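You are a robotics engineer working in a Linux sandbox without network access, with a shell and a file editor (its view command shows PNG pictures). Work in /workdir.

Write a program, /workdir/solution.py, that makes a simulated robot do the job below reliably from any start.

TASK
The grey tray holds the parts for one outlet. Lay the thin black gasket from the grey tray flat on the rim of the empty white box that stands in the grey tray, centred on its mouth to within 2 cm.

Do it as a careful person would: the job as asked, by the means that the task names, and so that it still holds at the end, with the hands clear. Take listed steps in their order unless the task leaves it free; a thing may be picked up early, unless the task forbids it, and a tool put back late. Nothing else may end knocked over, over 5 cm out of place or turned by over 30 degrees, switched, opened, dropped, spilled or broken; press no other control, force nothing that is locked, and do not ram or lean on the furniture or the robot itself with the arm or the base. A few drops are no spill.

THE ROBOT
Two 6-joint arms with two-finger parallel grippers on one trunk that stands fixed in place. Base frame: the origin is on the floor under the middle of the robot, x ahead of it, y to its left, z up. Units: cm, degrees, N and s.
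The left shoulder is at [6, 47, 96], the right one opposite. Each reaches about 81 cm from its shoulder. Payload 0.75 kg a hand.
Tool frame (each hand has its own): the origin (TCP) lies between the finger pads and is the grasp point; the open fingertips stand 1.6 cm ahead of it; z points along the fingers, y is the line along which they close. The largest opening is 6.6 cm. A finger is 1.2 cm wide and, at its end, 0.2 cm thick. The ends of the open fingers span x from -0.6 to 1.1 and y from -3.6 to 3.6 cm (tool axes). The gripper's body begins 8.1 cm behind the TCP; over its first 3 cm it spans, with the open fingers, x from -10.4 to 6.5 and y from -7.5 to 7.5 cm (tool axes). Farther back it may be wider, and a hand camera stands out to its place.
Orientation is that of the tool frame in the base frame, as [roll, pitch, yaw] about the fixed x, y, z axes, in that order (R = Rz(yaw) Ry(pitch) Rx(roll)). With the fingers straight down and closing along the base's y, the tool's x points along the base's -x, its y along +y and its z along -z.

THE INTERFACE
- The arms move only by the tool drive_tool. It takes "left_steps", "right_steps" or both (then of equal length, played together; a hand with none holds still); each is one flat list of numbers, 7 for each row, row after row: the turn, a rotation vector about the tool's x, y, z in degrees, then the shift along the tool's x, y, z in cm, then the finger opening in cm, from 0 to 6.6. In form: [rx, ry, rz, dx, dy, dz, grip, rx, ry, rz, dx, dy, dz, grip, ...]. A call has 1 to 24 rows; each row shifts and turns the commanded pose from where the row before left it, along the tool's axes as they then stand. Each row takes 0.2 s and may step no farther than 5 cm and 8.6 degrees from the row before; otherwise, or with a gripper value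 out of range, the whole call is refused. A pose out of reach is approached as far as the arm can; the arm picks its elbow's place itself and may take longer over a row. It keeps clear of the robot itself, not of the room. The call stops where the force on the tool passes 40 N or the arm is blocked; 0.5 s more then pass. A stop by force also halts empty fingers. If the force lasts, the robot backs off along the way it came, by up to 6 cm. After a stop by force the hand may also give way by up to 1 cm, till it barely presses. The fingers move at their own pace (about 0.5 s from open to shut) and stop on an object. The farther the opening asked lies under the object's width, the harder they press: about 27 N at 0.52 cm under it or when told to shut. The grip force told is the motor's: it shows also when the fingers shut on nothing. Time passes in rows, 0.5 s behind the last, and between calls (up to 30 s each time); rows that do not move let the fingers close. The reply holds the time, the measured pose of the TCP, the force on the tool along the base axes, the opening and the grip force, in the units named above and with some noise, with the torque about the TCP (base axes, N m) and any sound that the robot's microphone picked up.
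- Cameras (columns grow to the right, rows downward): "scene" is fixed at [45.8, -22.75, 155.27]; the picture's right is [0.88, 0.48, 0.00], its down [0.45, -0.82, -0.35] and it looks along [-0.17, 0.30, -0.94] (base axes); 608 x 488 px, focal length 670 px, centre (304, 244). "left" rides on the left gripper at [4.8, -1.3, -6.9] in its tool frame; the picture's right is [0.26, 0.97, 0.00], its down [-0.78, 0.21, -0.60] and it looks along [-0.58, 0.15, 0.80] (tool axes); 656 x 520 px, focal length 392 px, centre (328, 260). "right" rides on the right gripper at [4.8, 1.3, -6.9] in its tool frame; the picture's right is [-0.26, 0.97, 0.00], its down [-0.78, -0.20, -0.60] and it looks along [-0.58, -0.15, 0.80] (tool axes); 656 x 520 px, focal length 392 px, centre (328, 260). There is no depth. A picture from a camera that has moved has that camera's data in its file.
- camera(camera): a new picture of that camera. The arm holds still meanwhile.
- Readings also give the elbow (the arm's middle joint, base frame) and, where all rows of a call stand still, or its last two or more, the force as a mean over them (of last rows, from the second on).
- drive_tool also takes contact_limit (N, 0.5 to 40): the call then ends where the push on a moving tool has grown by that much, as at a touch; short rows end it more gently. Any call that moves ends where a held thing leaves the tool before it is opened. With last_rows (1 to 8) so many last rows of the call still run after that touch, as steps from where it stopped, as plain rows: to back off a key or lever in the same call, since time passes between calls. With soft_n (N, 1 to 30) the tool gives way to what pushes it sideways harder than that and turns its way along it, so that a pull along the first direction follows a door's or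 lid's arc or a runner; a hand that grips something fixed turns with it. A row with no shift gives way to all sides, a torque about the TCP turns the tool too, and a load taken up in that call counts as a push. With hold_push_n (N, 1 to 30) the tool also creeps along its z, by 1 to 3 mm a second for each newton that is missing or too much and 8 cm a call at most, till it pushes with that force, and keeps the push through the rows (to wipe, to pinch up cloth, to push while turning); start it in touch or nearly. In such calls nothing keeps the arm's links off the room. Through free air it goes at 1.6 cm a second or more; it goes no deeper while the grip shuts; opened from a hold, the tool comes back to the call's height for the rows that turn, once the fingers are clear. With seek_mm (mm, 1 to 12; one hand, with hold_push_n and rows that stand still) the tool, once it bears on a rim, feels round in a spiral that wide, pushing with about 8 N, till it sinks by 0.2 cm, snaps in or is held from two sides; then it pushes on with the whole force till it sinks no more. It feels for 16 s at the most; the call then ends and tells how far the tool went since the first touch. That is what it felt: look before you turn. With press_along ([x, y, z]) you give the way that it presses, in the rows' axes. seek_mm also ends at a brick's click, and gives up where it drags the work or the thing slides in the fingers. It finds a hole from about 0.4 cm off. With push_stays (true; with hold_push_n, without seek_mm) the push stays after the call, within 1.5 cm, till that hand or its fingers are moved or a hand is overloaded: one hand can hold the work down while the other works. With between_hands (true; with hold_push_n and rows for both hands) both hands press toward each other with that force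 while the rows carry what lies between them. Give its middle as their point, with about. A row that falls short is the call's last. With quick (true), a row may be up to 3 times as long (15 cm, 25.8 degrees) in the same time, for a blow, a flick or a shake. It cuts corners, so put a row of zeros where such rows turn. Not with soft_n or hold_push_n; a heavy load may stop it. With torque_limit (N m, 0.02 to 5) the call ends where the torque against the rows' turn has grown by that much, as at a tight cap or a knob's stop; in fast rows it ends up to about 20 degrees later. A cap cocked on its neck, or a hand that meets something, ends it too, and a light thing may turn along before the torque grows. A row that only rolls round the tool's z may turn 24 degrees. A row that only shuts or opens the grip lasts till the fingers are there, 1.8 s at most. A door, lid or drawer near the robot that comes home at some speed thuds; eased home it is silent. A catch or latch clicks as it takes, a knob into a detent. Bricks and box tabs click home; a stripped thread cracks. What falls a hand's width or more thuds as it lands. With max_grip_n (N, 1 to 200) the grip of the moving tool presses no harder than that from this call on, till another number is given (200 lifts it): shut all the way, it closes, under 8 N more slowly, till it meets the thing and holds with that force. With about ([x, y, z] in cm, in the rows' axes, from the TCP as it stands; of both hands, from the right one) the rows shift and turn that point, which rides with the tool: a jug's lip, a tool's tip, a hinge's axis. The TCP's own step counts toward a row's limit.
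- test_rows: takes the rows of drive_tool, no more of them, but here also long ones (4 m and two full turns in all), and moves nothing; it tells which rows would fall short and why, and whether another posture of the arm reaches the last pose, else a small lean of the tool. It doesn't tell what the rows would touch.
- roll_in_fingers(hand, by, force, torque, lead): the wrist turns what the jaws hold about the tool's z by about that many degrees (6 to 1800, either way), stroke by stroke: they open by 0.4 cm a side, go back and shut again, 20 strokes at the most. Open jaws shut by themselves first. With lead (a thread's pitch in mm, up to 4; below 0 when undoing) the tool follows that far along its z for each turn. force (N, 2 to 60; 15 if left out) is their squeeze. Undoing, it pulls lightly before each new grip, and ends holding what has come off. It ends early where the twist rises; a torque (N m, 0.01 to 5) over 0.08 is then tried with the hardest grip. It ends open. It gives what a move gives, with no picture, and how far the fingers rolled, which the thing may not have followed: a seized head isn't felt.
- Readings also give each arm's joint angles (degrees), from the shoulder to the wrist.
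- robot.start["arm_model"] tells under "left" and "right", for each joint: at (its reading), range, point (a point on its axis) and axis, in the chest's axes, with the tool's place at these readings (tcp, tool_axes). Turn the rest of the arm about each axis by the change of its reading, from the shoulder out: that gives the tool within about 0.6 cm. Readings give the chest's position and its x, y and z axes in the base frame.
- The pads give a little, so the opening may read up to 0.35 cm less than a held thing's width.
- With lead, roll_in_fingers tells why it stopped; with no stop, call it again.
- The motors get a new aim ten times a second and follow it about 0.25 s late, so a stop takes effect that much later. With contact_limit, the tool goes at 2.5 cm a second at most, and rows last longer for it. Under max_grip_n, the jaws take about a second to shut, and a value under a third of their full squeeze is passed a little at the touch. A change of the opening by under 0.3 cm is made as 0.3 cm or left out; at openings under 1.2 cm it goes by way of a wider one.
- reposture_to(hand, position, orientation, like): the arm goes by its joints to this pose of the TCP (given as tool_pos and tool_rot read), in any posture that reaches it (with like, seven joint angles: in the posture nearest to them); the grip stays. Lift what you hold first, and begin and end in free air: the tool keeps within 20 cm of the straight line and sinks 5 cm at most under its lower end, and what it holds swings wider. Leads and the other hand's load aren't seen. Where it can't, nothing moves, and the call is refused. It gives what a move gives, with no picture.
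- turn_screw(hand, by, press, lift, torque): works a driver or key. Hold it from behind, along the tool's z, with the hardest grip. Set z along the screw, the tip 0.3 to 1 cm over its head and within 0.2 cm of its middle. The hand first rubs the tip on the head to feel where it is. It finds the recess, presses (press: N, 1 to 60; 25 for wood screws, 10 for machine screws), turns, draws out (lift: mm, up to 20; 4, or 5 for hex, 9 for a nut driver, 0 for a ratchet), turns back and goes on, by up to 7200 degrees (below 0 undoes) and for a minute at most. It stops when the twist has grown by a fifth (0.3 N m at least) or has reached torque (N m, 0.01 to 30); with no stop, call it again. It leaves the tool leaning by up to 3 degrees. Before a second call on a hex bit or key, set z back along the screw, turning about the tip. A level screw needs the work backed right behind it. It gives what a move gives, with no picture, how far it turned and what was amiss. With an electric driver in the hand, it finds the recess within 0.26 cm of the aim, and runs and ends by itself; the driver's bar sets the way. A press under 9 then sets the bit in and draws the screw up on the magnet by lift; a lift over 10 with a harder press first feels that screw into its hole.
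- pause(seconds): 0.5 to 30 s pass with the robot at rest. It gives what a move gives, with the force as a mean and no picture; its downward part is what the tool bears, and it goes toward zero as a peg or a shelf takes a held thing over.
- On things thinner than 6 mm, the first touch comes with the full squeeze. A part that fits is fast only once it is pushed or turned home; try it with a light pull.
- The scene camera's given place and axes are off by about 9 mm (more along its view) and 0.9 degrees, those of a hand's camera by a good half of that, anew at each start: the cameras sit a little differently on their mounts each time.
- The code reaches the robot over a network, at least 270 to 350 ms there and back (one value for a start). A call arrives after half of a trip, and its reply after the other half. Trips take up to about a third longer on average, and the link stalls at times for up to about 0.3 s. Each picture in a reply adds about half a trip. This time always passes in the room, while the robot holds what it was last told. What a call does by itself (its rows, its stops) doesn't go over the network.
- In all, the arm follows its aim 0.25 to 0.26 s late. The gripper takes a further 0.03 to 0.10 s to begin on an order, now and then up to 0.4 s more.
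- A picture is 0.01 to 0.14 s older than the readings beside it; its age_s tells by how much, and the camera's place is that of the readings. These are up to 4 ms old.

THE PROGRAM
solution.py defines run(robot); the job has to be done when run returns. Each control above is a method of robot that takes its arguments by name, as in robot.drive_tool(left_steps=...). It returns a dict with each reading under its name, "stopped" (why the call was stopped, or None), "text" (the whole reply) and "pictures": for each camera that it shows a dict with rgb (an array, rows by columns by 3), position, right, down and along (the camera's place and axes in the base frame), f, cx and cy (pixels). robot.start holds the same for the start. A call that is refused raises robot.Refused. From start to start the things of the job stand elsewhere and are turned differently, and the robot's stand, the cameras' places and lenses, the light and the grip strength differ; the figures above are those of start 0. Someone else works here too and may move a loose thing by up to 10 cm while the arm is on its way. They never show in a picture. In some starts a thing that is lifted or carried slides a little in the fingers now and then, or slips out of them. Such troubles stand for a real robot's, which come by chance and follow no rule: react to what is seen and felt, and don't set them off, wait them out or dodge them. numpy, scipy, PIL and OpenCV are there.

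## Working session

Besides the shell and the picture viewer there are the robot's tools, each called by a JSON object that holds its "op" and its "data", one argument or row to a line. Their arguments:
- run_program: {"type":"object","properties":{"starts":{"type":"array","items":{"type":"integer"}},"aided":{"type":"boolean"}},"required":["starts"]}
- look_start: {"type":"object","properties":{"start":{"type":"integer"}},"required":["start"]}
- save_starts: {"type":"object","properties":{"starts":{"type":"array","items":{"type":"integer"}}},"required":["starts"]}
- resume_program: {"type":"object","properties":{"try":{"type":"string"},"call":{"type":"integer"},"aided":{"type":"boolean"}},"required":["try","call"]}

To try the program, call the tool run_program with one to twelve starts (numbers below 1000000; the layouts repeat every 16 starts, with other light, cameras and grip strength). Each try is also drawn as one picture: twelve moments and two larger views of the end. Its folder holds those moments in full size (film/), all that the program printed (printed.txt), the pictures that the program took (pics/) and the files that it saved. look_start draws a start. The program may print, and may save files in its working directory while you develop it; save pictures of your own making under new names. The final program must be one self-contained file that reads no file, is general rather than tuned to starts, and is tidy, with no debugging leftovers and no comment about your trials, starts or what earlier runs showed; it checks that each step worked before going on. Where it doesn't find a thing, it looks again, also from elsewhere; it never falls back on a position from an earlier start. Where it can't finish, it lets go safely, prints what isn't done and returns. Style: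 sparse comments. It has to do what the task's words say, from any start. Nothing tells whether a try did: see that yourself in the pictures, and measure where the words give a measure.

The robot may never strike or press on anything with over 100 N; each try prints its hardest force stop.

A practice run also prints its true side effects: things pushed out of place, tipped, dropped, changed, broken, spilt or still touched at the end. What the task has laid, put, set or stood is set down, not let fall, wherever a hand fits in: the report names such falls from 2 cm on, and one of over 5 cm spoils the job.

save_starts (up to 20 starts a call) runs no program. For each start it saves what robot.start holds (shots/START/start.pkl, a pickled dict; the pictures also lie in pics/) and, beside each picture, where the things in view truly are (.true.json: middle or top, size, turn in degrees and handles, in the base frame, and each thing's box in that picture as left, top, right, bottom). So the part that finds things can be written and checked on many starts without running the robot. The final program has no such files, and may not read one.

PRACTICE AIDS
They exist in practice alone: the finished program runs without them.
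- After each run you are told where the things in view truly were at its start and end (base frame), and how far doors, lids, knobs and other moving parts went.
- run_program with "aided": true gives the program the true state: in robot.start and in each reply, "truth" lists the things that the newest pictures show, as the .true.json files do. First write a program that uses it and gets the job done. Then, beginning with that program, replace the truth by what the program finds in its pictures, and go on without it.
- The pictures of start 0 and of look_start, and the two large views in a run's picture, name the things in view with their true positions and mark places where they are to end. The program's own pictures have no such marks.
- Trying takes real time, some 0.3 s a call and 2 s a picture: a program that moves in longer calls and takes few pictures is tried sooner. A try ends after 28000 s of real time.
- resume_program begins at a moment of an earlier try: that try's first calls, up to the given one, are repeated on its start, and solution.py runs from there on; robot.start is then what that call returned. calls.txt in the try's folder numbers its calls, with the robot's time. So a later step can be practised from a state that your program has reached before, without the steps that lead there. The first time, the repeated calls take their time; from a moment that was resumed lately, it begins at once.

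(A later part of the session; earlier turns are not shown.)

```bash
cd /workdir && wc -l main.py devtail.py && sed -n 1,420p main.py
```

```text
  754 main.py
   51 devtail.py
  805 total
"""Lay the gasket on the rim of the white box. Units: cm, degrees; poses are 4x4 matrices."""
from collections import namedtuple
from itertools import product

import cv2
import numpy as np
from scipy.ndimage import map_coordinates
from scipy.spatial import cKDTree
from scipy.spatial.transform import Rotation

UP = np.array([0.0, 0.0, 1.0])

# The parts
HALF, BORE, THICK = 2.5, 2.07, 0.1
MOUTH, BOSS, BOX_HEIGHT, SOCKET_HEIGHT = 2.27, 1.9, 4.2, 3.7

# The robot
JOINTS = [0, 1, 3, 4, 5, 6]
PARKED = np.array([15.0, 5.0, 85.0, 0.0, 90.0, 15.0])
DEAD_BAND = np.array([0.15, 1.2, 0.6, 0.2, 0.45, 0.25])
TIP_Z, TIP_FRONT, TIP_BACK = 1.6, 0.665, -0.335
KNUCKLE = ((1.9, -4.0), (2.9, -5.1), (2.9, -5.6), (0, -5.6))
WIDE, NARROW, SHUT = 6.6, 1.5, 0.0

Fit = namedtuple("Fit", "pose match seen")
Plan = namedtuple("Plan", "cost arm hold")


class Stuck(Exception):
    """The job can't go on."""


def rot(vector):
    return Rotation.from_rotvec(vector, degrees=True).as_matrix()


def rotvec(matrix):
    return Rotation.from_matrix(matrix).as_rotvec(degrees=True)


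def frame(turn=(0, 0, 0), at=(0, 0, 0)):
    pose = np.eye(4)
    pose[:3, :3] = rot(turn) if np.ndim(turn) == 1 else turn
    pose[:3, 3] = at
    return pose


def inv(pose):
    return frame(pose[:3, :3].T, -pose[:3, :3].T @ pose[:3, 3])


def apply(pose, points):
    return np.asarray(points) @ pose[:3, :3].T + pose[:3, 3]


def unit(vectors):
    return vectors / (np.linalg.norm(vectors, axis=-1, keepdims=True) + 1e-12)


def raised(pose, height):
    return frame(at=height * UP) @ pose


def distance(a, b):
    return np.linalg.norm(a[:3, 3] - b[:3, 3])


def angle(a, b):
    return np.linalg.norm(rotvec(a[:3, :3].T @ b[:3, :3]))


def tilt(pose):
    return np.degrees(np.arccos(np.clip(pose[2, 2], -1, 1)))


def righting(normal):
    """The least turn that makes this direction vertical."""
    return rot(unit(np.cross(normal, UP)) * np.degrees(np.arccos(np.clip(unit(normal)[2], -1, 1))))


def quarters(pose):
    return [pose @ frame(90 * k * UP) for k in range(4)]


def like(pose, other):
    """Of a square part's four equal poses, the one nearest to the other pose."""
    return min(quarters(pose), key=lambda option: angle(option, other))


# ---------------------------------------------------------------- shapes

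Outline = namedtuple("Outline", "points tangents normals thickness")  # normals point from dark to bright


def arc(centre, radius, first, last, count, outward):
    angles = np.radians(first + (last - first) * (np.arange(count) + 0.5) / count)
    rays = np.c_[np.cos(angles), np.sin(angles)]
    return np.c_[np.add(centre, radius * rays), outward * rays]


def line(first, last, count, normal):
    return np.c_[np.linspace(first, last, count), np.tile(normal, (count, 1))]


def fourfold(pieces, thickness):
    quarter = np.vstack(pieces)
    turns = [pose[:3, :2].T for pose in quarters(np.eye(4))]
    points = np.vstack([quarter[:, :2] @ turn for turn in turns])
    normals = np.vstack([quarter[:, 2:] @ turn for turn in turns])
    return Outline(points, np.cross(UP, normals), normals, thickness)


GASKET = fourfold([line((HALF, -1.85), (HALF, 1.85), 16, (1, 0)), arc((1.95, 1.95), 0.55, 0, 90, 5, 1),
                   arc((0, 0), BORE, 0, 90, 16, -1), arc((BOSS, BOSS), 0.21, 0, 360, 6, -1)], THICK)
RIM = fourfold([line((HALF, -1.95), (HALF, 1.95), 12, (-1, 0)), arc((2.05, 2.05), 0.45, 0, 90, 3, -1),
                line((MOUTH, -1.35), (MOUTH, 1.35), 12, (1, 0)), arc((BOSS, BOSS), 0.38, 180, 270, 4, -1),
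                line((1.52, 1.9), (1.52, 2.12), 3, (1, 0)), line((1.9, 1.52), (2.12, 1.52), 3, (0, 1)),
                arc((BOSS, BOSS), 0.11, 0, 360, 4, 1)], 0.0)


def finger_section(back, width, side):
    """Corners of a finger this far behind its tip: inner front, inner back, outer back, outer front."""
    front, rear = TIP_FRONT + 0.201 * back, TIP_BACK - 0.35 * back
    inner, outer = side * (width / 2 + 0.096 * back), side * (width / 2 + 0.167 + 0.443 * back)
    return np.c_[[front, rear, rear, front], [inner, inner, outer, outer], np.full(4, TIP_Z - back)]


def finger_outline(width):
    points, tangents, normals = [], [], []
    for side in (-1, 1):
        tip, near, far = (finger_section(back, width, side) for back in (0, 2.5, 4))
        for first, last, normal, count in ((tip[0], tip[1], (0, -side, 0), 10), (tip[1], far[1], (0, -side, 0), 20),
                                           (tip[3], near[3], (1, 0, 0), 20)):
            points += list(np.linspace(first, last, count + 2)[1:-1])
            tangents += [unit(last - first)] * count
            normals += [normal] * count
    return Outline(np.array(points), np.array(tangents), np.array(normals, float), 0.0)


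def finger_hulls(width):
    hulls = []
    for side in (-1, 1):
        hulls.append(np.vstack([finger_section(0, width, side), finger_section(7, width, side)]))
        hulls.append(np.array([(x, side * (width / 2 + y), z) for y in (0.3, 5) for x, z in KNUCKLE]))
    return hulls


def hand_points(width):
    fingers = [finger_section(back, width, side) for side in (-1, 1) for back in np.arange(0, 7, 0.7)]
    knuckles = [(x, y, z) for x, z in KNUCKLE for y in np.linspace(-1, 1, 7) * (width / 2 + 3.5)]
    camera = product((4.0, 5.3, 6.5), (-2.5, -1.3, 0, 1.3, 2.5), (-6.3,))
    body = product((-4, 0, 4), np.linspace(-7.5, 7.5, 7), (-8.1,))
    motor = product((-10.4, -8.5, -6.5), (-2.5, 0, 2.5), (-8.1,))
    return np.vstack(fingers + [list(part) for part in (knuckles, camera, body, motor)])


# ---------------------------------------------------------------- seeing

def camera_pose(picture):
    return frame(rotvec(np.column_stack([picture["right"], picture["down"], picture["along"]])), picture["position"])


def sample(image, pixels):
    return map_coordinates(image, [pixels[..., 1], pixels[..., 0]], order=1)


def edge_field(grey, blur):
    smooth = cv2.GaussianBlur(np.log(grey + 15), (0, 0), blur)
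    dx, dy = cv2.Sobel(smooth, -1, 1, 0) / 8, cv2.Sobel(smooth, -1, 0, 1) / 8
    size = np.hypot(dx, dy) + 0.06 / blur
    return dx / size, dy / size


class View:
    """One picture, in which outlines of known shape are found and measured."""

    def __init__(self, picture, pose=None):
        self.pose = camera_pose(picture) if pose is None else pose
        self.eye = self.pose[:3, 3]
        self.f, self.centre = picture["f"], np.array([picture["cx"], picture["cy"]]) - 0.5
        self.rgb = np.asarray(picture["rgb"], np.float32)
        self.grey = cv2.GaussianBlur(self.rgb.mean(axis=2), (0, 0), 0.7)
        self.free = np.ones(self.grey.shape, np.float32)

    def project(self, points):
        local = (points - self.eye) @ self.pose[:3, :3]
        return self.f * local[..., :2] / np.maximum(local[..., 2:], 0.1) + self.centre

    def on_level(self, pixels, z):
        rays = np.c_[(pixels - self.centre) / self.f, np.ones(len(pixels))] @ self.pose[:3, :3].T
        return self.eye + rays * (z - self.eye[2]) / np.minimum(rays[:, 2:], -1e-3)

    def region(self, points):
        mask = np.zeros(self.grey.shape, np.uint8)
        return cv2.fillConvexPoly(mask, cv2.convexHull(np.round(self.project(points)).astype(np.int32)), 1)

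    def hide(self, mask):
        self.free[cv2.dilate(mask, np.ones((7, 7), np.uint8)) > 0] = 0

    def hide_gasket(self, pose):
        points = apply(pose, GASKET.points)
        bore = np.linalg.norm(GASKET.points, axis=1) < BORE + 0.01
        self.hide(self.region(points) & ~self.region(points[bore]))

    def colour(self, points):
        pixels = self.project(points)
        pixels = pixels[sample(self.free, pixels) > 0.99]
        if not len(pixels):
            return np.ones(3)
        return np.array([np.median(sample(self.rgb[..., k], pixels)) for k in range(3)]) + 1

    def edges(self, outline, pose):
        points, normals = apply(pose, outline.points), outline.normals @ pose[:3, :3].T
        facing = np.sign(np.sum(normals * (self.eye - points), axis=1))
        points = points - np.outer(facing * outline.thickness / 2, pose[:3, 2])
        pixels = self.project(points)
        along = self.project(points + 0.01 * outline.tangents @ pose[:3, :3].T) - pixels
        across = unit(np.c_[-along[:, 1], along[:, 0]])
        outward = np.sum(across * (self.project(points + 0.01 * normals) - pixels), axis=1)
        return points, pixels, across * np.sign(outward)[:, None]

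    def offsets(self, pixels, across, reach):
        """How far across from each pixel the nearest dark-to-bright edge lies."""
        steps = np.arange(-reach - 1, reach + 1.01, 0.5)
        grid = pixels[:, None] + steps[None, :, None] * across[:, None]
        profile, free = sample(self.grey, grid), sample(self.free, grid) > 0.99
        slope = (profile[:, 2:] - profile[:, :-2]) * (free[:, 2:] & free[:, :-2])
        steps, middle = steps[2:-2], slope[:, 1:-1]
        peaks = (middle >= slope[:, 2:]) & (middle >= slope[:, :-2]) & (middle > 1.8)
        best = np.argmax(peaks * np.sqrt(np.abs(middle)) * np.exp(-0.7 * (steps / reach) ** 2), axis=1)
        rows = np.arange(len(pixels))
        before, peak, after = (slope[rows, best + k] for k in range(3))
        offset = steps[best] + 0.25 * (after - before) / np.maximum(2 * peak - before - after, 1e-3)
        visible = free[:, free.shape[1] // 2]
        return offset, peaks[rows, best] & visible, visible

    def fit(self, outline, guess, spread):
        """Robust fit of a pose, and of the edges' bloom, within about spread (3 shifts, 3 turns) of the guess."""
        state, pose = np.zeros(7), guess
        prior = np.diag(1 / np.r_[spread, 0.3] ** 2)
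        first = np.clip(0.25 * self.f / np.linalg.norm(apply(guess, outline.points[0]) - self.eye), 2.5, 8)
        for reach in np.round(2 * np.r_[np.geomspace(first, 2, 6), 2, 2]) / 2:
            points, pixels, across = self.edges(outline, pose)
            offset, found, visible = self.offsets(pixels, across, reach)
            motions = list(np.eye(3)) + [np.radians(np.cross(axis, points - pose[:3, 3])) for axis in np.eye(3)]
            rates = [np.sum((self.project(points + 0.01 * m) - pixels) * across, axis=1) / 0.01 for m in motions]
            jacobian = np.column_stack(rates + [np.ones(len(points))])
            miss, step = np.where(found, offset - state[6], 0), np.zeros(7)
            for scale in (reach / 2, reach / 3, reach / 4):
                weighted = jacobian.T * found / (1 + ((miss - jacobian @ step) / scale) ** 2) ** 2 / (reach / 3) ** 2
                step = np.linalg.solve(weighted @ jacobian + prior, weighted @ miss - prior @ state)
            state += step
            pose = frame(rot(state[3:6]) @ guess[:3, :3], guess[:3, 3] + state[:3])
        good = found & (np.abs(miss - jacobian @ step) < 0.8)
        return Fit(pose, good.sum() / max(visible.sum(), 1), visible.mean())

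    def best_fits(self, outline, guesses, spread, match, seen):
        fits = [self.fit(outline, guess, spread) for guess in guesses]
        fits = [fit for fit in fits if fit.match >= match and fit.seen >= seen]
        return sorted(fits, key=lambda fit: -(fit.match - 0.3) * fit.seen)

    def likeliest(self, outline, poses, count):
        """The poses, all turned nearly alike, that the picture's edges agree with best."""
        across = self.edges(outline, poses[0])[2]
        pixels = self.project(outline.points @ poses[:, :3, :3].transpose(0, 2, 1) + poses[:, None, :3, 3])
        score = sum(sample(part * self.free, pixels) @ across[:, k] for k, part in enumerate(edge_field(self.grey, 2.5)))
        return poses[np.argsort(-score)[:count]]

    def scan(self, outline, plane, span, lifts=(0,), count=4):
        """Likely poses of a square part on a plane, or lifted off it, within span of the plane's origin."""
        cell = 0.12
        ticks = np.arange(-span, span, cell)
        grid = np.stack(np.meshgrid(ticks, ticks), axis=-1) @ plane[:3, :2].T + plane[:3, 3]
        pixels = self.project(grid).astype(np.float32)
        blur = 0.4 * cell * self.f / distance(plane, self.pose)
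        flat = cv2.remap(cv2.GaussianBlur(self.grey, (0, 0), blur), pixels, None, cv2.INTER_LINEAR)
        free = cv2.erode(cv2.remap(self.free, pixels, None, cv2.INTER_NEAREST), np.ones((3, 3), np.uint8))
        field = [part * free for part in edge_field(flat, 0.8)]
        height = (self.eye - plane[:3, 3]) @ plane[:3, 2]
        shapes = [(rot(yaw * UP), height / (height - lift)) for lift in lifts for yaw in range(0, 90, 6)]
        best, which = np.zeros_like(flat), np.zeros(flat.shape, int)
        for index, (turn, scale) in enumerate(shapes):
            cells = np.round(scale * outline.points @ turn[:2].T / cell).astype(int)
            half = np.abs(cells).max()
            kernel = np.zeros((2 * half + 1, 2 * half + 1, 2), np.float32)
            np.add.at(kernel, (cells[:, 1] + half, cells[:, 0] + half), outline.normals @ turn[:2].T)
            score = sum(cv2.filter2D(field[k], -1, kernel[..., k], borderType=cv2.BORDER_CONSTANT) for k in range(2))
            which[score > best] = index
            best = np.maximum(best, score)
        poses = []
        for _ in range(count):
            row, column = np.unravel_index(best.argmax(), best.shape)
            turn, scale = shapes[which[row, column]]
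            poses.append(frame(plane[:3, :3] @ turn, self.eye + (grid[row, column] - self.eye) / scale))
            cv2.circle(best, (int(column), int(row)), 8, 0, -1)
        return poses

    def find_rim(self, near, span, lifts=(0,)):
        """The rim of an open white box that stands on something grey."""
        guesses = self.scan(RIM, frame(at=near), span, lifts, count=6)
        for fit in self.best_fits(RIM, guesses, (1, 1, 3, 4, 4, 8), 0.6, 0.6):
            white = self.colour(apply(fit.pose, RIM.points + 0.1 * RIM.normals))
            ground = self.colour(apply(fit.pose, 4.3 * unit(RIM.points) - BOX_HEIGHT * UP))
            if ground.sum() < white.sum() and warmth(ground) < warmth(white) + 0.12:
                return fit.pose
        return None

    def find_gasket(self, near, span, lifts=(0,)):
        """A gasket that lies about level, and not in a carton."""
        guesses = self.scan(GASKET, frame(at=near), span, lifts)
        for fit in self.best_fits(GASKET, guesses, (1, 1, 3, 6, 6, 8), 0.6, 0.5):
            if warmth(self.colour(apply(fit.pose, 1.4 * unit(GASKET.points)))) < 0.35:
                return fit.pose
        return None

    def blue_spots(self, z):
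        red, green, blue = cv2.GaussianBlur(self.rgb, (0, 0), 1.5).transpose(2, 0, 1)
        rows, columns = np.nonzero((blue > 1.4 * np.maximum(red, green) + 8)[::3, ::3])
        return self.on_level(3.0 * np.c_[columns, rows], z)

    def clutter_spots(self, gasket):
        """Edges on the floor around the gasket: tray wall, screws and the like."""
        mask = (np.hypot(*edge_field(self.grey, 1.5)) > 0.5) & (self.free > 0)
        mask &= self.region(apply(gasket, 1.13 * GASKET.points)) == 0
        rows, columns = np.nonzero(mask[::2, ::2])
        return self.on_level(2.0 * np.c_[columns, rows], gasket[2, 3] + 0.4)


def warmth(colour):
    return np.log(colour[0] / colour[2])


# ---------------------------------------------------------------- moving

class Chain:
    """Kinematics of one arm."""

    def __init__(self, start, hand):
        model = start["arm_model"][hand]
        chest = frame(rotvec(np.array(start["chest axes"]).T), start["chest position"])
        self.home = np.array(model["at"])[JOINTS]
        self.limits = np.array(model["range"])[JOINTS]
        self.points = apply(chest, model["point"])[JOINTS]
        self.axes = unit(np.array(model["axis"])[JOINTS] @ chest[:3, :3].T)
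        self.tool = chest @ frame(rotvec(np.array(model["tool_axes"]).T), model["tcp"])
        self.shoulder, self.wrist = self.points[1], apply(inv(self.tool), self.points[4])
        self.length = np.linalg.norm(self.points[[1, 4]] - self.points[2], axis=1).sum()

    def forward(self, angles):
        pose, points, axes = np.eye(4), [], []
        for turn, point, axis in zip(rot(self.axes * (angles - self.home)[:, None]), self.points, self.axes):
            points.append(apply(pose, point))
            axes.append(pose[:3, :3] @ axis)
            pose = pose @ frame(turn, point - turn @ point)
        return pose @ self.tool, np.array(points), np.array(axes)

    def spare_reach(self, pose):
        return self.length - np.linalg.norm(apply(pose, self.wrist) - self.shoulder)

    def solve(self, goal, seed):
        if self.spare_reach(goal) < 0.1:
            return None
        angles = np.array(seed, float)
        pose, _, axes = self.forward(angles)
        angles[5] += rotvec(goal[:3, :3] @ pose[:3, :3].T) @ axes[5]
        for _ in range(40):
            pose, points, axes = self.forward(angles)
            miss = np.r_[goal[:3, 3] - pose[:3, 3], 0.3 * rotvec(goal[:3, :3] @ pose[:3, :3].T)]
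            if np.abs(miss).max() < 2e-3:
                return (angles + 180) % 360 - 180
            jacobian = np.hstack([np.radians(np.cross(axes, pose[:3, 3] - points)), 0.3 * axes]).T
            step = np.linalg.solve(jacobian.T @ jacobian + 1e-5 * np.eye(6), jacobian.T @ miss)
            angles += step * min(1.0, 15 / np.abs(step).max())
        return None


class Arm:
    """One arm and its camera. Its poses are the readings, turned by the correction that the pictures give."""

    def __init__(self, robot, hand):
        self.robot, self.hand = robot, hand
        self.chain = Chain(robot.start, hand)
        self.correction = np.eye(3)
        self.read(robot.start)
        self.command = self.reading
        self.mount = inv(self.reading) @ camera_pose(robot.start["pictures"][hand])
        self.calibrated = False
        # Per joint, the command leads the joint by sag +- dead band; both are tracked by a Kalman filter.
        self.lead = np.c_[np.zeros(6), DEAD_BAND]
        self.doubt = np.array([np.diag([0.5 * band, 0.2 * band]) ** 2 for band in DEAD_BAND])

    def read(self, reply):
        turn = Rotation.from_euler("xyz", reply[self.hand + "_tool_rot"], degrees=True)
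        self.reading = frame(turn.as_matrix(), reply[self.hand + "_tool_pos"])
        self.width = reply[self.hand + "_grip_width"]
        told = np.array(reply[self.hand + "_joint angles"])[JOINTS]
        solved = self.chain.solve(self.reading, told)
        self.angles = told if solved is None else solved

    @property
    def pose(self):
        return frame(self.correction @ self.reading[:3, :3], self.reading[:3, 3])

    def angles_for(self, goal):
        angles = self.chain.solve(frame(self.correction.T @ goal[:3, :3], goal[:3, 3]), self.chain.home)
        low, high = self.chain.limits.T
        if angles is None or (angles < low + 4).any() or (angles > high - 4).any() or angles[2] < 28:
            return None
        return angles

    def strain(self, goal):
        """Cost of a pose: a stretched arm reads its own friction as a force, and joints need room for corrections."""
        angles = self.angles_for(goal)
        if angles is None:
            return np.inf
        return (max(0, 64 - angles[2]) / 9) ** 2 + (max(0, abs(angles[5]) - 150) / 8) ** 2

    def drive(self, poses, grip):
        rows, last = [], self.command
        for pose in poses:
```

```bash
cd /workdir && sed -n 420,1000p main.py
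```

```text
        for pose in poses:
            step = inv(last) @ pose
            rows += [*rotvec(step[:3, :3]), *step[:3, 3], grip]
            last = pose
        reply = self.robot.drive_tool(**{self.hand + "_steps": [float(value) for value in rows]})
        self.read(reply)
        whole = not reply["stopped"] and "out of reach" not in reply["text"]
        self.command = last if whole else self.reading
        if not whole:
            self.lead[:, 0] = 0
            self.doubt[:, 0, 0] += DEAD_BAND ** 2
        return whole

    def set_grip(self, grip):
        self.drive([self.command] * 3, grip)

    def swing(self, goal, grip, pace, touching=False):
        """Go to these joint angles: take up each joint's dead band, travel, then slacken so that nothing creeps."""
        for _ in range(8):
            travel = goal - self.angles
            length = distance(self.chain.forward(goal)[0], self.reading)
            turning = max(abs(travel[[0, 3, 5]]).sum(), abs(travel).max())
            rows = max(length / pace, turning / min(4.5, 6 * pace), 3)
            share = min(1.0, 20 / rows)
            travel, rows = share * travel, min(20, int(np.ceil(rows)))
            end, way = self.angles + travel, np.sign(travel) * (np.abs(travel) > 0.04)
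            sag, band = self.lead.T
            eased = np.r_[0.5 - 0.5 * np.cos(np.linspace(0, np.pi, rows + 1)), 1, 1]
            path = [self.angles + part * travel + sag + way * band for part in eased] + [end + sag]
            if not self.drive([self.chain.forward(angles)[0] for angles in path], grip):
                return False
            if not touching:
                self.learn(way, end - self.angles, share * length)
            if share == 1:
                return True
        return False

    def learn(self, way, shortfall, length):
        self.doubt[:, 0, 0] += (DEAD_BAND * (0.05 + 0.025 * length)) ** 2
        for joint in np.flatnonzero(way):
            row, doubt = np.array([1, way[joint]]), self.doubt[joint]
            gain = doubt @ row / (row @ doubt @ row + 0.07 ** 2)
            self.lead[joint] += gain * np.clip(shortfall[joint], -1.5, 1.5)
            doubt -= np.outer(gain, row @ doubt)
        self.lead[:, 1] = np.clip(self.lead[:, 1], 0.3 * DEAD_BAND, 2 * DEAD_BAND)

    def move(self, goal, grip, pace=0.5, within=0.5, touching=False):
        """Go to a pose, at about pace cm a row; False if it can't be reached."""
        angles = self.angles_for(goal)
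        if angles is None:
            return False
        for _ in range(3):
            whole = self.swing(angles, grip, pace, touching)
            if touching or (whole and distance(self.pose, goal) < within):
                break
            pace /= 2
        return whole and distance(self.pose, goal) < within + 1

    def rise(self, z, grip):
        """Lift the TCP to this height, drawing it toward the shoulder where the reach asks for that."""
        pose = self.pose
        inward = unit((self.chain.shoulder - pose[:3, 3]) * [1, 1, 0])
        if z > pose[2, 3] + 0.3:
            goals = [frame(at=(z - pose[2, 3]) * (UP + slant * inward)) @ pose for slant in (0, 0.15, 0.3, 0.6)]
            self.move(min(goals, key=lambda goal: max(self.strain(goal), 3)), grip, pace=0.8, within=1)

    def park(self):
        for _ in range(3):
            if np.abs(self.angles - PARKED).max() < 5 or self.swing(PARKED, WIDE, 2.5):
                return
        raise Stuck(f"the {self.hand} arm can't move aside")

    def picture(self):
        return self.robot.camera(camera=self.hand)["pictures"][self.hand]

    def calibrate(self, picture):
        """Find how the camera sits on the hand from the outline of the open fingers."""
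        view, fingers = View(picture, self.mount), finger_outline(self.width)
        fingers = fingers._replace(points=fingers.points - view.eye)
        across, along = np.arange(-1.4, 1.41, 0.1), np.arange(-1.5, 1.51, 0.25)
        shifts = np.array([(0, 0, 0), *product(across, across, along)])
        poses = np.tile(np.eye(4), (len(shifts), 1, 1))
        poses[:, :3, 3] = apply(self.mount, shifts)
        fits = view.best_fits(fingers, view.likeliest(fingers, poses, 4), (0.5,) * 6, 0.75, 0.9)
        if fits:
            self.mount = frame(at=view.eye) @ inv(fits[0].pose) @ self.mount
            self.calibrated = True

    def view(self, picture, pose, width):
        view = View(picture, pose @ self.mount)
        for hull in finger_hulls(width):
            view.hide(view.region(apply(pose, hull)))
        return view

    def look(self):
        picture = self.picture()
        if not self.calibrated:
            self.calibrate(picture)
        return self.view(picture, self.pose, self.width)

    def lookouts(self, points):
        """Poses that show these points from above between the open fingers, the best first."""
        view = self.view(self.robot.start["pictures"][self.hand], np.eye(4), WIDE)
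        clear = cv2.erode(view.free, np.ones((61, 61), np.uint8), borderType=cv2.BORDER_CONSTANT, borderValue=0)
        target, ray = points.mean(axis=0), self.mount[:3, :3] @ unit(np.array([0, -0.15, 1]))
        inward = unit((self.chain.shoulder - target) * [1, 1, 0])
        options = []
        for yaw, slant in product(range(0, 360, 30), (0, 10, 20, 30, 40)):
            turn = rot(slant * np.cross(UP, inward)) @ rot(yaw * UP) @ rot([180, 0, 0]) @ righting(ray)
            pose = frame(turn, target - turn @ (self.mount[:3, 3] + 24 * ray))
            angles = self.angles_for(pose)
            if angles is not None:
                hidden = 1 - sample(clear, view.project(apply(inv(pose), points))).mean()
                options.append((self.strain(pose) + 20 * hidden + slant / 8 + abs(angles[5] - self.angles[5]) / 90, pose))
        return [pose for _, pose in sorted(options, key=lambda option: option[0])]


# ---------------------------------------------------------------- the job

def pinch(side, lean):
    """The tool's pose in the gasket's frame, astride the middle of one wall with the tips on the ground."""
    turn = np.array([[0, -side, 0], [-side, 0, 0], [0, 0, -1.0]]) @ rot([0, lean, 0])
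    lowest = TIP_BACK if lean > 0 else TIP_FRONT
    contact = lowest + (0.5 if lean > 0 else -0.5) * min(1, 4 / max(abs(lean), 1))
    at = np.array([(HALF + BORE) / 2, 0, 0]) - turn @ [contact, 0, TIP_Z]
    at[2] = -THICK / 2 - turn[2] @ [lowest, 0, TIP_Z]
    return frame(turn, at)


class Job:
    def __init__(self, robot):
        self.robot = robot
        self.arms = [Arm(robot, "left"), Arm(robot, "right")]
        self.arm = None
        self.rim = self.gasket = self.held = None
        self.socket = self.clutter = np.zeros((0, 3))

    @property
    def floor(self):
        return self.rim[2, 3] - BOX_HEIGHT

    def overview(self, picture):
        view = View(picture)
        near = np.mean([arm.chain.shoulder for arm in self.arms], axis=0) + [38, 0, -15]
        rim = view.find_rim(near, 30, lifts=(-8, -4, 0, 4, 8))
        if rim is None:
            return False
        gasket = view.find_gasket(rim[:3, 3] - BOX_HEIGHT * UP, 21, lifts=(-2, 2))
        if gasket is None:
            return False
        self.rim, self.gasket = (frame(righting(pose[:3, 2]) @ pose[:3, :3], pose[:3, 3]) for pose in (rim, gasket))
        self.gasket[:3, 3] = view.on_level(view.project(gasket[None, :3, 3]), self.floor)[0]
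        self.note_obstacles(view)
        return True

    def note_obstacles(self, view):
        self.socket = view.blue_spots(self.floor + SOCKET_HEIGHT - 1)
        self.clutter = view.clutter_spots(self.gasket)

    def use(self, arm):
        if self.arm is not None and arm is not self.arm:
            self.arm.rise(self.rim[2, 3] + 12, NARROW)
        for other in self.arms:
            if other is not arm:
                other.park()
        self.arm = arm

    def survey(self):
        arm = self.arm
        arm.rise(self.rim[2, 3] + 6, NARROW)
        lookouts = arm.lookouts(np.vstack([apply(self.rim, RIM.points), apply(self.gasket, GASKET.points)]))
        if not lookouts or not arm.move(lookouts[0], WIDE, pace=1.6, within=3):
            return False
        view = arm.look()
        rim = view.find_rim(self.rim[:3, 3], 14, lifts=(-2.4, -1.2, 0, 1.2, 2.4))
        level = self.rim[2, 3] if rim is None else rim[2, 3]
        gasket = view.find_gasket(np.r_[self.gasket[:2, 3], level], 14, lifts=(-5.2, -4.2, -3.2, -1, 0))
        if gasket is None or not arm.calibrated:
            return False
        if rim is None:
            self.gasket = gasket
            return distance(gasket, self.rim) < 3
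        normal = rim[:3, 2] + gasket[:3, 2] * (rim[:3, 2] @ gasket[:3, 2] > np.cos(np.radians(2)))
        turn = righting(normal)
        twists = [rotvec(old[:3, :3] @ (turn @ like(new, old)[:3, :3]).T)[2] for new, old in ((rim, self.rim), (gasket, self.gasket))]
        if abs(twists[0] - twists[1]) < 1.5 and abs(twists[0]) < 10:
            turn = rot(np.mean(twists) * UP) @ turn
        before = arm.pose
        arm.correction = turn @ arm.correction
        change = arm.pose @ inv(before)
        self.rim, self.gasket = change @ rim, change @ gasket
        view.pose = change @ view.pose
        view.eye = view.pose[:3, 3]
        self.note_obstacles(view)
        return True

    def seated(self):
        offset = self.gasket[:3, 3] - self.rim[:3, 3]
        return np.hypot(*offset[:2]) < 1.0 and abs(offset[2]) < 0.45 and tilt(inv(self.rim) @ self.gasket) < 4

    def seats(self, arm, hold, start):
        """Cost and pose of the gasket's best seat on the rim."""
        seats = quarters(raised(self.rim, THICK / 2))
        costs = [arm.strain(raised(seat @ hold, 1)) + angle(seat, start) / 70 for seat in seats]
        return min(costs), seats[int(np.argmin(costs))]

    def plan(self):
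        ticks = np.linspace(-HALF, HALF, 21)
        box = apply(self.rim, list(product(ticks, ticks, [0])))
        columns = [(cKDTree(spots[:, :2]), self.floor + height, weight) for spots, height, weight in
                   ((box, BOX_HEIGHT, 30), (self.socket, SOCKET_HEIGHT, 30), (self.clutter, 0.8, 6)) if len(spots)]
        hand, plans = hand_points(NARROW), []
        for wall, side, lean in product(quarters(np.eye(4)), (-1, 1), range(-30, 31, 3)):
            hold = wall @ pinch(side, lean)
            points = apply(self.gasket @ hold, hand)
            cost = (lean / 15) ** 2
            for tree, top, weight in columns:
                gap = np.hypot(tree.query(points[:, :2])[0], np.maximum(points[:, 2] - top, 0)).min()
                cost += weight * max(0, 1 - gap / 0.9) ** 2
            for arm in self.arms:
                total = cost + arm.strain(raised(self.gasket @ hold, 4)) + 2 * (arm is not self.arm)
                if total < min([plan.cost for plan in plans], default=np.inf):
                    plans.append(Plan(total + self.seats(arm, hold, self.gasket)[0], arm, hold))
        best = min(plans, key=lambda plan: plan.cost, default=None)
        if best is None or best.cost == np.inf:
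            raise Stuck("no arm reaches both the gasket and the box")
        return best

    def pick(self, hold):
        arm = self.arm
        for height, within in ((5.5, 0.8), (2.0, 0.3), (0.7, 0.12)):
            if not arm.move(raised(self.gasket @ hold, height), NARROW, pace=0.25 * height, within=within):
                return False
            view = arm.look()
            guesses = view.scan(GASKET, self.gasket, 5, count=2) + [self.gasket]
            fits = view.best_fits(GASKET, guesses, (1, 1, 0.4, 1, 1, 8), 0.65, 0.3)
            if not fits or distance(fits[0].pose, self.gasket) > 0.4 + 0.15 * height:
                return False
            self.gasket = like(fits[0].pose, self.gasket)
        goal = self.gasket @ hold
        if not arm.move(raised(goal, -0.25), NARROW, pace=0.15, touching=True):
            return False
        arm.set_grip(SHUT)
        self.held = inv(arm.pose) @ self.gasket
        if self.gripping() and arm.move(raised(arm.pose, 1.0), SHUT, pace=0.2) and self.look_at_held():
            return True
        self.let_go()
        return False

    def gripping(self):
        return 0.2 < self.arm.width < 0.9

    def look_at_held(self):
        """Measure how the gasket sits in the fingers; gives the view, or None if it isn't there."""
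        if not self.gripping():
            return None
        view, tips = self.arm.look(), self.arm.pose @ frame(at=TIP_Z * UP)
        changes = np.random.default_rng(0).normal(size=(2000, 6)) * [0.3, 0.06, 0.1, 4, 8, 5]
        changes[0] = 0
        poses = np.tile(np.eye(4), (len(changes), 1, 1))
        poses[:, :3, 3], poses[:, :3, :3] = changes[:, :3], rot(changes[:, 3:])
        poses = tips @ poses @ frame(at=-TIP_Z * UP) @ self.held
        fits = view.best_fits(GASKET, [poses[0], *view.likeliest(GASKET, poses, 5)], (0.5, 0.5, 0.5, 10, 10, 10), 0.55, 0.2)
        if not fits:
            return None
        self.held = inv(self.arm.pose) @ fits[0].pose
        view.hide_gasket(fits[0].pose)
        return view

    def let_go(self):
        self.arm.set_grip(NARROW)
        self.held = None
        self.arm.move(raised(self.arm.pose, 1.5), NARROW, pace=0.25)

    def carry(self, gasket, **options):
        return self.arm.move(gasket @ inv(self.held), SHUT, **options) and self.gripping()

    def place(self):
        arm = self.arm
        over = raised(self.gasket, self.rim[2, 3] + 1.0 - self.gasket[2, 3])
        if not self.carry(over, within=0.4):
            return False
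        seat = self.seats(arm, inv(self.held), over)[1]
        for _ in range(3):
            tool = seat @ inv(self.held)
            aside = -1.3 * unit(tool[:3, 0] * [1, 1, 0]) + 0.9 * unit((tool[:3, 3] - seat[:3, 3]) * [1, 1, 0])
            if not self.carry(frame(at=aside + 1.0 * UP) @ seat, pace=0.8):
                return False
            view = self.look_at_held()
            if view is None:
                return False
            guesses = view.scan(RIM, self.rim, 6, count=3) + [self.rim]
            fits = view.best_fits(RIM, guesses, (1, 1, 0.2, 0.4, 0.4, 8), 0.6, 0.15)
            if not fits:
                return False
            shift = distance(fits[0].pose, self.rim)
            self.rim = like(fits[0].pose, self.rim)
            seat = like(raised(self.rim, THICK / 2), seat)
            if shift < 1:
                break
        if not self.carry(raised(seat, 0.5), pace=0.3, within=0.1) or not self.look_at_held():
            return False
        self.carry(raised(seat, -0.05), pace=0.12, touching=True)
        self.gasket = seat
        return True

    def work(self):
        if not self.overview(self.robot.start["pictures"]["scene"]):
            self.use(None)
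            if not self.overview(self.robot.camera(camera="scene")["pictures"]["scene"]):
                raise Stuck("the box and the gasket aren't in sight")
        self.use(self.plan().arm)
        for _ in range(4):
            if not self.survey():
                raise Stuck("lost")
            if self.seated():
                return
            plan = self.plan()
            if plan.arm is not self.arm:
                self.use(plan.arm)
            elif self.pick(plan.hold):
                if not self.place() and self.gripping():
                    self.carry(raised(self.gasket, 5.2))
                    self.carry(self.gasket, touching=True)
                self.let_go()
        raise Stuck("tries")


def run(robot):
    job = Job(robot)
    try:
        job.work()
        print("The gasket lies on the rim of the box.")
    except Stuck as trouble:
        print(f"Not done: the gasket isn't on the box, as {trouble}.")
```

```bash
cd /workdir && cat devtail.py && cat sm.py tr.py mont.py && ls runs && ls
```

```text
# ======== dev only
import pickle as _pk, time as _tm, functools as _ft
np.set_printoptions(precision=2, suppress=True, linewidth=200)
_LOG=[]; _OUT=[]; _N=[0]
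def _p(*a): _OUT.append(' '.join(str(x) for x in a))
def _s(p):
    if p is None: return 'None'
    e=Rotation.from_matrix(p[:3,:3]).as_euler('zyx',degrees=True)
    return f'{np.round(p[:3,3],2)}y{e[0]:.1f}t{tilt(p):.1f}'
class _Proxy:
    def __init__(s,r): s._r=r; s.start=r.start; s.Refused=r.Refused; _LOG.append(('start',{},r.start))
    def __getattr__(s,n):
        def f(**k):
            r=getattr(s._r,n)(**k); _LOG.append((n,k,r)); _N[0]+=1
            if r.get('stopped'): _p('  STOP',r['stopped'])
            if 'out of reach' in r['text']: _p('  REACH')
            if n=='camera' and 'truth' in r: _p('  truth',[(x['name'],x.get('centre',x.get('top')),x['yaw'],x.get('tilt')) for x in r['truth'] if x['name'] in('gasket','socket box rim') and x.get('centre',x.get('top'))[0]<59])
            return r
        return f
def _wrap(c,n,fmt):
    o=getattr(c,n)
    def f(s,*a,**k):
        t=_tm.process_time(); r=o(s,*a,**k); _p(f'#{_N[0]} {n} ({_tm.process_time()-t:.1f}s)',fmt(s,a,k,r)); return r
    setattr(c,n,f)
def _sw(s,a,k,r):
    g=s.chain.forward(a[0])[0]; L=_LOG[-1][2]
    return f"{s.hand[0]} t{L['time']} q{np.round(s.angles).astype(int)} dq{s.angles-a[0]} dp{s.reading[:3,3]-g[:3,3]} F{np.linalg.norm(L[s.hand+'_force']):.0f} w{s.width}"
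_wrap(Arm,'swing',_sw)
_VIEWS={}
def _bf(s,a,k,r):
    im=_VIEWS.get(_N[0])
    if im is None or im[0] is not s:
        b=(255*(s.rgb[:,:,::-1]/255)**.7).astype('u1').copy(); im=_VIEWS[_N[0]]=(s,b)
    e=cv2.morphologyEx(s.free,cv2.MORPH_GRADIENT,np.ones((2,2)))>0; im[1][e]=(255,160,0)
    for f in r[:1]:
        for q in s.edges(a[0],f.pose)[1]: cv2.circle(im[1],tuple(int(round(c*16)) for c in np.clip(q,-999,1999)),10,(0,0,255) if a[0] is RIM else (0,255,0),-1,cv2.LINE_AA,4)
    return ('RIM' if a[0] is RIM else 'GASKET' if a[0] is GASKET else 'other')+' '+' | '.join(f'{_s(f.pose)} m{f.match:.2f} s{f.seen:.2f}' for f in r[:1])
_wrap(View,'best_fits',_bf)
_wrap(Job,'plan',lambda s,a,k,r: r and f'{r.arm.hand} cost {r.cost:.1f} lean {180-tilt(r.hold):.0f} toolx {(s.gasket@r.hold)[:3,0]} at {(s.gasket@r.hold)[:3,3]-s.gasket[:3,3]}')
for _n in ('overview','survey','pick','place','seated'):
    _wrap(Job,_n,lambda s,a,k,r: f'-> {r} rim {_s(s.rim)} gasket {_s(s.gasket)}'+(f' corr {rotvec(s.arm.correction)} band {s.arm.lead[:,1]}' if s.arm else ''))
_wrap(Job,'look_at_held',lambda s,a,k,r: f'{r is not None} held '+('None' if s.held is None else f'{s.held[:3,3]} n {s.held[:3,2]}'))
_run=run
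def run(robot):
    del _LOG[:],_OUT[:]; _N[0]=0; _VIEWS.clear()
    try: _run(_Proxy(robot))
    finally:
        open('trace.txt','w').write('\n'.join(_OUT)+'\n'); _pk.dump(_LOG,open('log.pkl','wb'))
        for n,(v,im) in _VIEWS.items(): cv2.imwrite(f'ov{n:03d}.jpg',im)
import sys,re,glob
pat=sys.argv[1]; rx=sys.argv[2] if len(sys.argv)>2 else r'STOP|REACH| plan |-> False|held\) False|held False'
for d in sorted(glob.glob('runs/'+pat)):
    L=[re.sub(r' +',' ',re.sub(r' \([0-9.]*s\)','',l.rstrip())) for l in open(d+'/trace.txt')]
    F=[int(m.group(1)) for l in L for m in [re.search(r' F(\d+) ',l)] if m]
    print('==',d,'Fmax',max(F,default=0))
    for l in L:
        if re.search(rx,l) and not(len(sys.argv)==2 and (l.startswith('#0 plan') or ' seated ' in l)): print(re.sub(r' corr .*','',l)[:170])
import sys,re
d,a,b=sys.argv[1],int(sys.argv[2]),int(sys.argv[3]); n=0
print('==',d)
for l in open(f'runs/{d}/trace.txt'):
    m=re.match(r'#(\d+)',l)
    if m: n=int(m.group(1))
    if a<=n<=b and ' seated ' not in l:
        l=re.sub(r' \([0-9.]*s\)| corr .*|dq\[[^\]]*\]|best_fits | t\d+\.\d q\[ *-?\d+|socket box |, None|[\'(),]','',l.rstrip())
        print(re.sub(r' +',' ',l)[:140])
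import sys,cv2,numpy as np,glob
def mont(files,out,cols=3,w=492):
    ims=[]
    for f in files:
        im=cv2.imread(f) if isinstance(f,str) else f
        im=cv2.resize(im,(w,int(w*520/656)),interpolation=cv2.INTER_AREA)
        if isinstance(f,str): cv2.putText(im,f.split('/')[-1][:-4],(5,18),0,.55,(0,255,0),1)
        ims.append(im)
    while len(ims)%cols: ims.append(ims[0]*0)
    cv2.imwrite(out,np.vstack([np.hstack(ims[i:i+cols]) for i in range(0,len(ims),cols)]))
if __name__=='__main__':
    mont(sys.argv[3:],'pics/m.png',int(sys.argv[1]),int(sys.argv[2]))
002_start1
003_start7
003_start8
004_start1
004_start3
005_start0
005_start1
005_start10
005_start15
005_start2
005_start4
an1.py
an2.py
an3.py
an4.py
an5.py
an6.py
an7.py
devtail.py
err.pkl
kin.py
main.py
mont.py
pics
runs
shots
sm.py
solution.py
start0
t_plan.py
t_scene.py
tr.py
vis.py
```

```bash
cd /workdir && ls runs/005_start4 runs/005_start4/pics | head -80 && python3 tr.py 005_start2 0 60
```

```text
runs/005_start4:
calls.txt
film
film.png
log.pkl
ov000.jpg
ov004.jpg
ov006.jpg
ov008.jpg
ov012.jpg
ov019.jpg
ov021.jpg
ov023.jpg
ov027.jpg
ov034.jpg
ov036.jpg
ov038.jpg
ov041.jpg
ov045.jpg
ov051.jpg
ov063.jpg
ov065.jpg
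ov067.jpg
ov069.jpg
ov073.jpg
ov079.jpg
pics
printed.txt
solution.py
trace.txt

runs/005_start4/pics:
000_left.json
000_left.png
000_right.json
000_right.png
000_scene.json
000_scene.png
006_right.json
006_right.png
009_right.json
009_right.png
011_right.json
011_right.png
016_right.json
016_right.png
026_right.json
026_right.png
029_right.json
029_right.png
031_right.json
031_right.png
036_right.json
036_right.png
046_right.json
046_right.png
049_right.json
049_right.png
051_right.json
051_right.png
055_right.json
055_right.png
060_right.json
060_right.png
069_right.json
069_right.png
085_right.json
085_right.png
087_right.json
087_right.png
089_right.json
089_right.png
092_right.json
092_right.png
096_right.json
096_right.png
104_right.json
104_right.png
== 005_start2
#0 0.0s RIM [43.41 1.32 82.37]y77.5t0.4 m1.00 s1.00
#0 0.0s GASKET [42.81 -4.96 77.62]y85.0t0.9 m0.92 s1.00
#0 overview -> True rim [43.41 1.32 82.37]y77.5t0.0 gasket [42.58 -5.04 78.17]y85.0t0.0
#0 plan right cost 3.6 lean 18 toolx [0.08 0.95 0.31] at [-2.3 -0.08 1.58]
#1 swing l 5 85 1 90 14] dp[-0. 0.06 -0.26] F4 w6.6
#3 swing r 29 73 17 54 128] dp[-0.01 -0.02 -0.09] F11 w6.6
 truth [gasket [42.7 -5.6 78.4] -96.0 0 rim [43.7 0.8 82.5] 166.0]
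#4 0.0s other [ 4.85 1.55 -6.54]y-0.3t0.5 m0.98 s1.00
#4 0.0s RIM [44.07 -0.03 81.56]y78.5t4.6 m0.98 s1.00
#4 0.0s GASKET [43.51 -6.69 77.69]y86.1t3.4 m1.00 s1.00
#4 survey -> True rim [43.54 0.71 81.69]y77.4t0.6 gasket [42.68 -5.71 77.49]y85.0t0.6
#4 plan right cost 1.7 lean 18 toolx [0.08 0.95 0.32] at [-2.29 -0.09 1.59]
#5 swing r 35 82 10 51 134] dp[-0.16 -0.23 -0.39] F9 w1.47
 truth [gasket [42.7 -5.6 78.4] -96.0 0 rim [43.7 0.8 82.5] 166.0]
#6 0.0s GASKET [42.58 -5.77 77.69]y86.0t0.7 m0.99 s0.69
#7 swing r 38 83 12 46 132] dp[0.05 0.14 0.13] F13 w1.47
 truth [gasket [42.7 -5.6 78.4] -96.0 0 rim [43.7 0.8 82.5] 166.0]
#8 0.0s GASKET [42.56 -5.8 77.72]y86.1t0.6 m1.00 s0.72
#9 swing r 39 84 12 45 132] dp[-0.05 -0.09 -0.09] F3 w1.47
#10 swing r 39 84 12 44 132] dp[0.04 0.04 0.11] F9 w1.47
#11 swing r 39 83 12 45 132] dp[-0.01 0.01 0.07] F3 w1.47
 truth [gasket [42.7 -5.6 78.4] -96.0 0 rim [43.7 0.8 82.5] 166.0]
#12 0.0s GASKET [42.55 -5.8 77.72]y86.3t0.5 m0.96 s0.72
#13 swing r 40 84 12 43 131] dp[0.16 0.07 0.35] F1 w1.47
#15 swing r 39 83 12 44 132] dp[0.05 0.14 0.13] F12 w0.28
 truth [gasket [42.9 -5.4 79.8] -96.0 4 rim [43.7 0.8 82.5] 166.0]
#16 0.0s GASKET [42.78 -5.58 79.14]y86.6t5.6 m0.65 s0.55
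#16 look_at_held True held [-0.2 2.28 1.44] n [ 0.31 -0.09 -0.95]
#16 pick -> True rim [43.54 0.71 81.69]y77.4t0.6 gasket [42.55 -5.8 77.72]y86.3t0.5
#17 swing r 37 78 15 55 131] dp[-0.16 0.2 0.05] F9 w0.28
#18 swing r 44 65 10 58 149] dp[ 0.02 0.01 -0.12] F12 w0.28
 truth [gasket [42.4 -0.3 83.3] -104.0 2 rim [43.7 0.8 82.5] 166.0]
#19 0.1s GASKET [42.36 -0.45 82.62]y77.5t0.8 m0.78 s0.55
#19 look_at_held True held [-0.2 2.29 1.44] n [ 0.31 -0.07 -0.95]
#19 0.0s RIM [43.71 0.73 81.83]y77.8t0.6 m0.85 s0.63
#20 swing r 48 58 9 61 149] dp[-0.03 0.04 0.04] F10 w0.28
 truth [gasket [43.7 0.9 83.2] -104.0 2 rim [43.7 0.8 82.5] 166.0]
#21 0.1s GASKET [43.67 0.75 82.42]y77.6t0.7 m0.71 s0.55
#21 look_at_held True held [-0.21 2.29 1.43] n [ 0.32 -0.07 -0.95]
#22 swing r 48 60 9 59 148] dp[ 0.03 -0.06 0.03] F2 w0.28
#22 place -> True rim [43.71 0.73 81.83]y77.8t0.6 gasket [43.71 0.73 81.88]y77.8t0.6
#24 swing r 47 58 9 61 149] dp[0.03 0.01 0.08] F2 w1.47
#25 swing r 45 57 8 65 149] dp[ 0.08 -0.11 -0.26] F11 w1.47
#26 swing r 35 59 11 62 133] dp[ 0.05 -0.06 -0.05] F8 w6.6
 truth [gasket [43.8 0.8 82.6] -104.0 0 rim [43.7 0.9 82.5] 166.0]
#27 0.0s RIM
#27 0.0s GASKET [43.85 0.82 81.73]y77.0t1.6 m0.80 s1.00
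#27 survey -> True rim [43.71 0.73 81.83]y77.8t0.6 gasket [43.85 0.82 81.73]y77.0t1.6
```

View /workdir/start0/pics/000_scene.png

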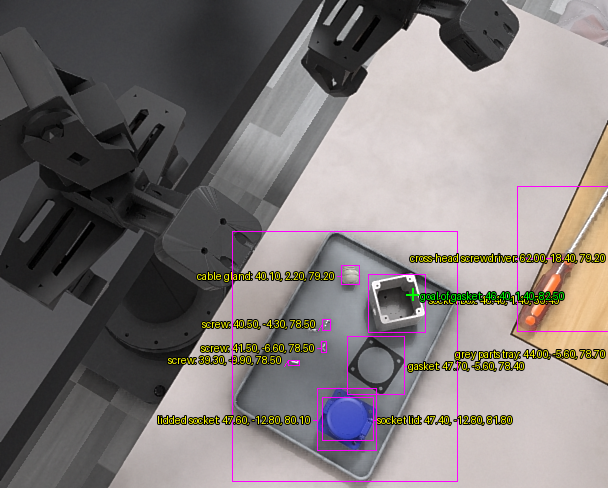

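```bash
cd /workdir && python3 mont.py 3 492 runs/005_start1/ov055.jpg runs/005_start4/ov051.jpg runs/005_start4/ov079.jpg runs/005_start2/ov027.jpg runs/005_start2/ov019.jpg runs/005_start2/ov021.jpg runs/005_start15/ov019.jpg runs/005_start2/ov012.jpg runs/005_start2/ov004.jpg; ls runs/005_start10/*.jpg
```

```text
runs/005_start10/ov000.jpg
runs/005_start10/ov004.jpg
runs/005_start10/ov008.jpg
runs/005_start10/ov012.jpg
runs/005_start10/ov016.jpg
runs/005_start10/ov021.jpg
runs/005_start10/ov025.jpg
runs/005_start10/ov028.jpg
runs/005_start10/ov031.jpg
runs/005_start10/ov036.jpg
runs/005_start10/ov040.jpg
runs/005_start10/ov042.jpg
runs/005_start10/ov046.jpg
runs/005_start10/ov051.jpg
runs/005_start10/ov055.jpg
runs/005_start10/ov057.jpg
runs/005_start10/ov061.jpg
```

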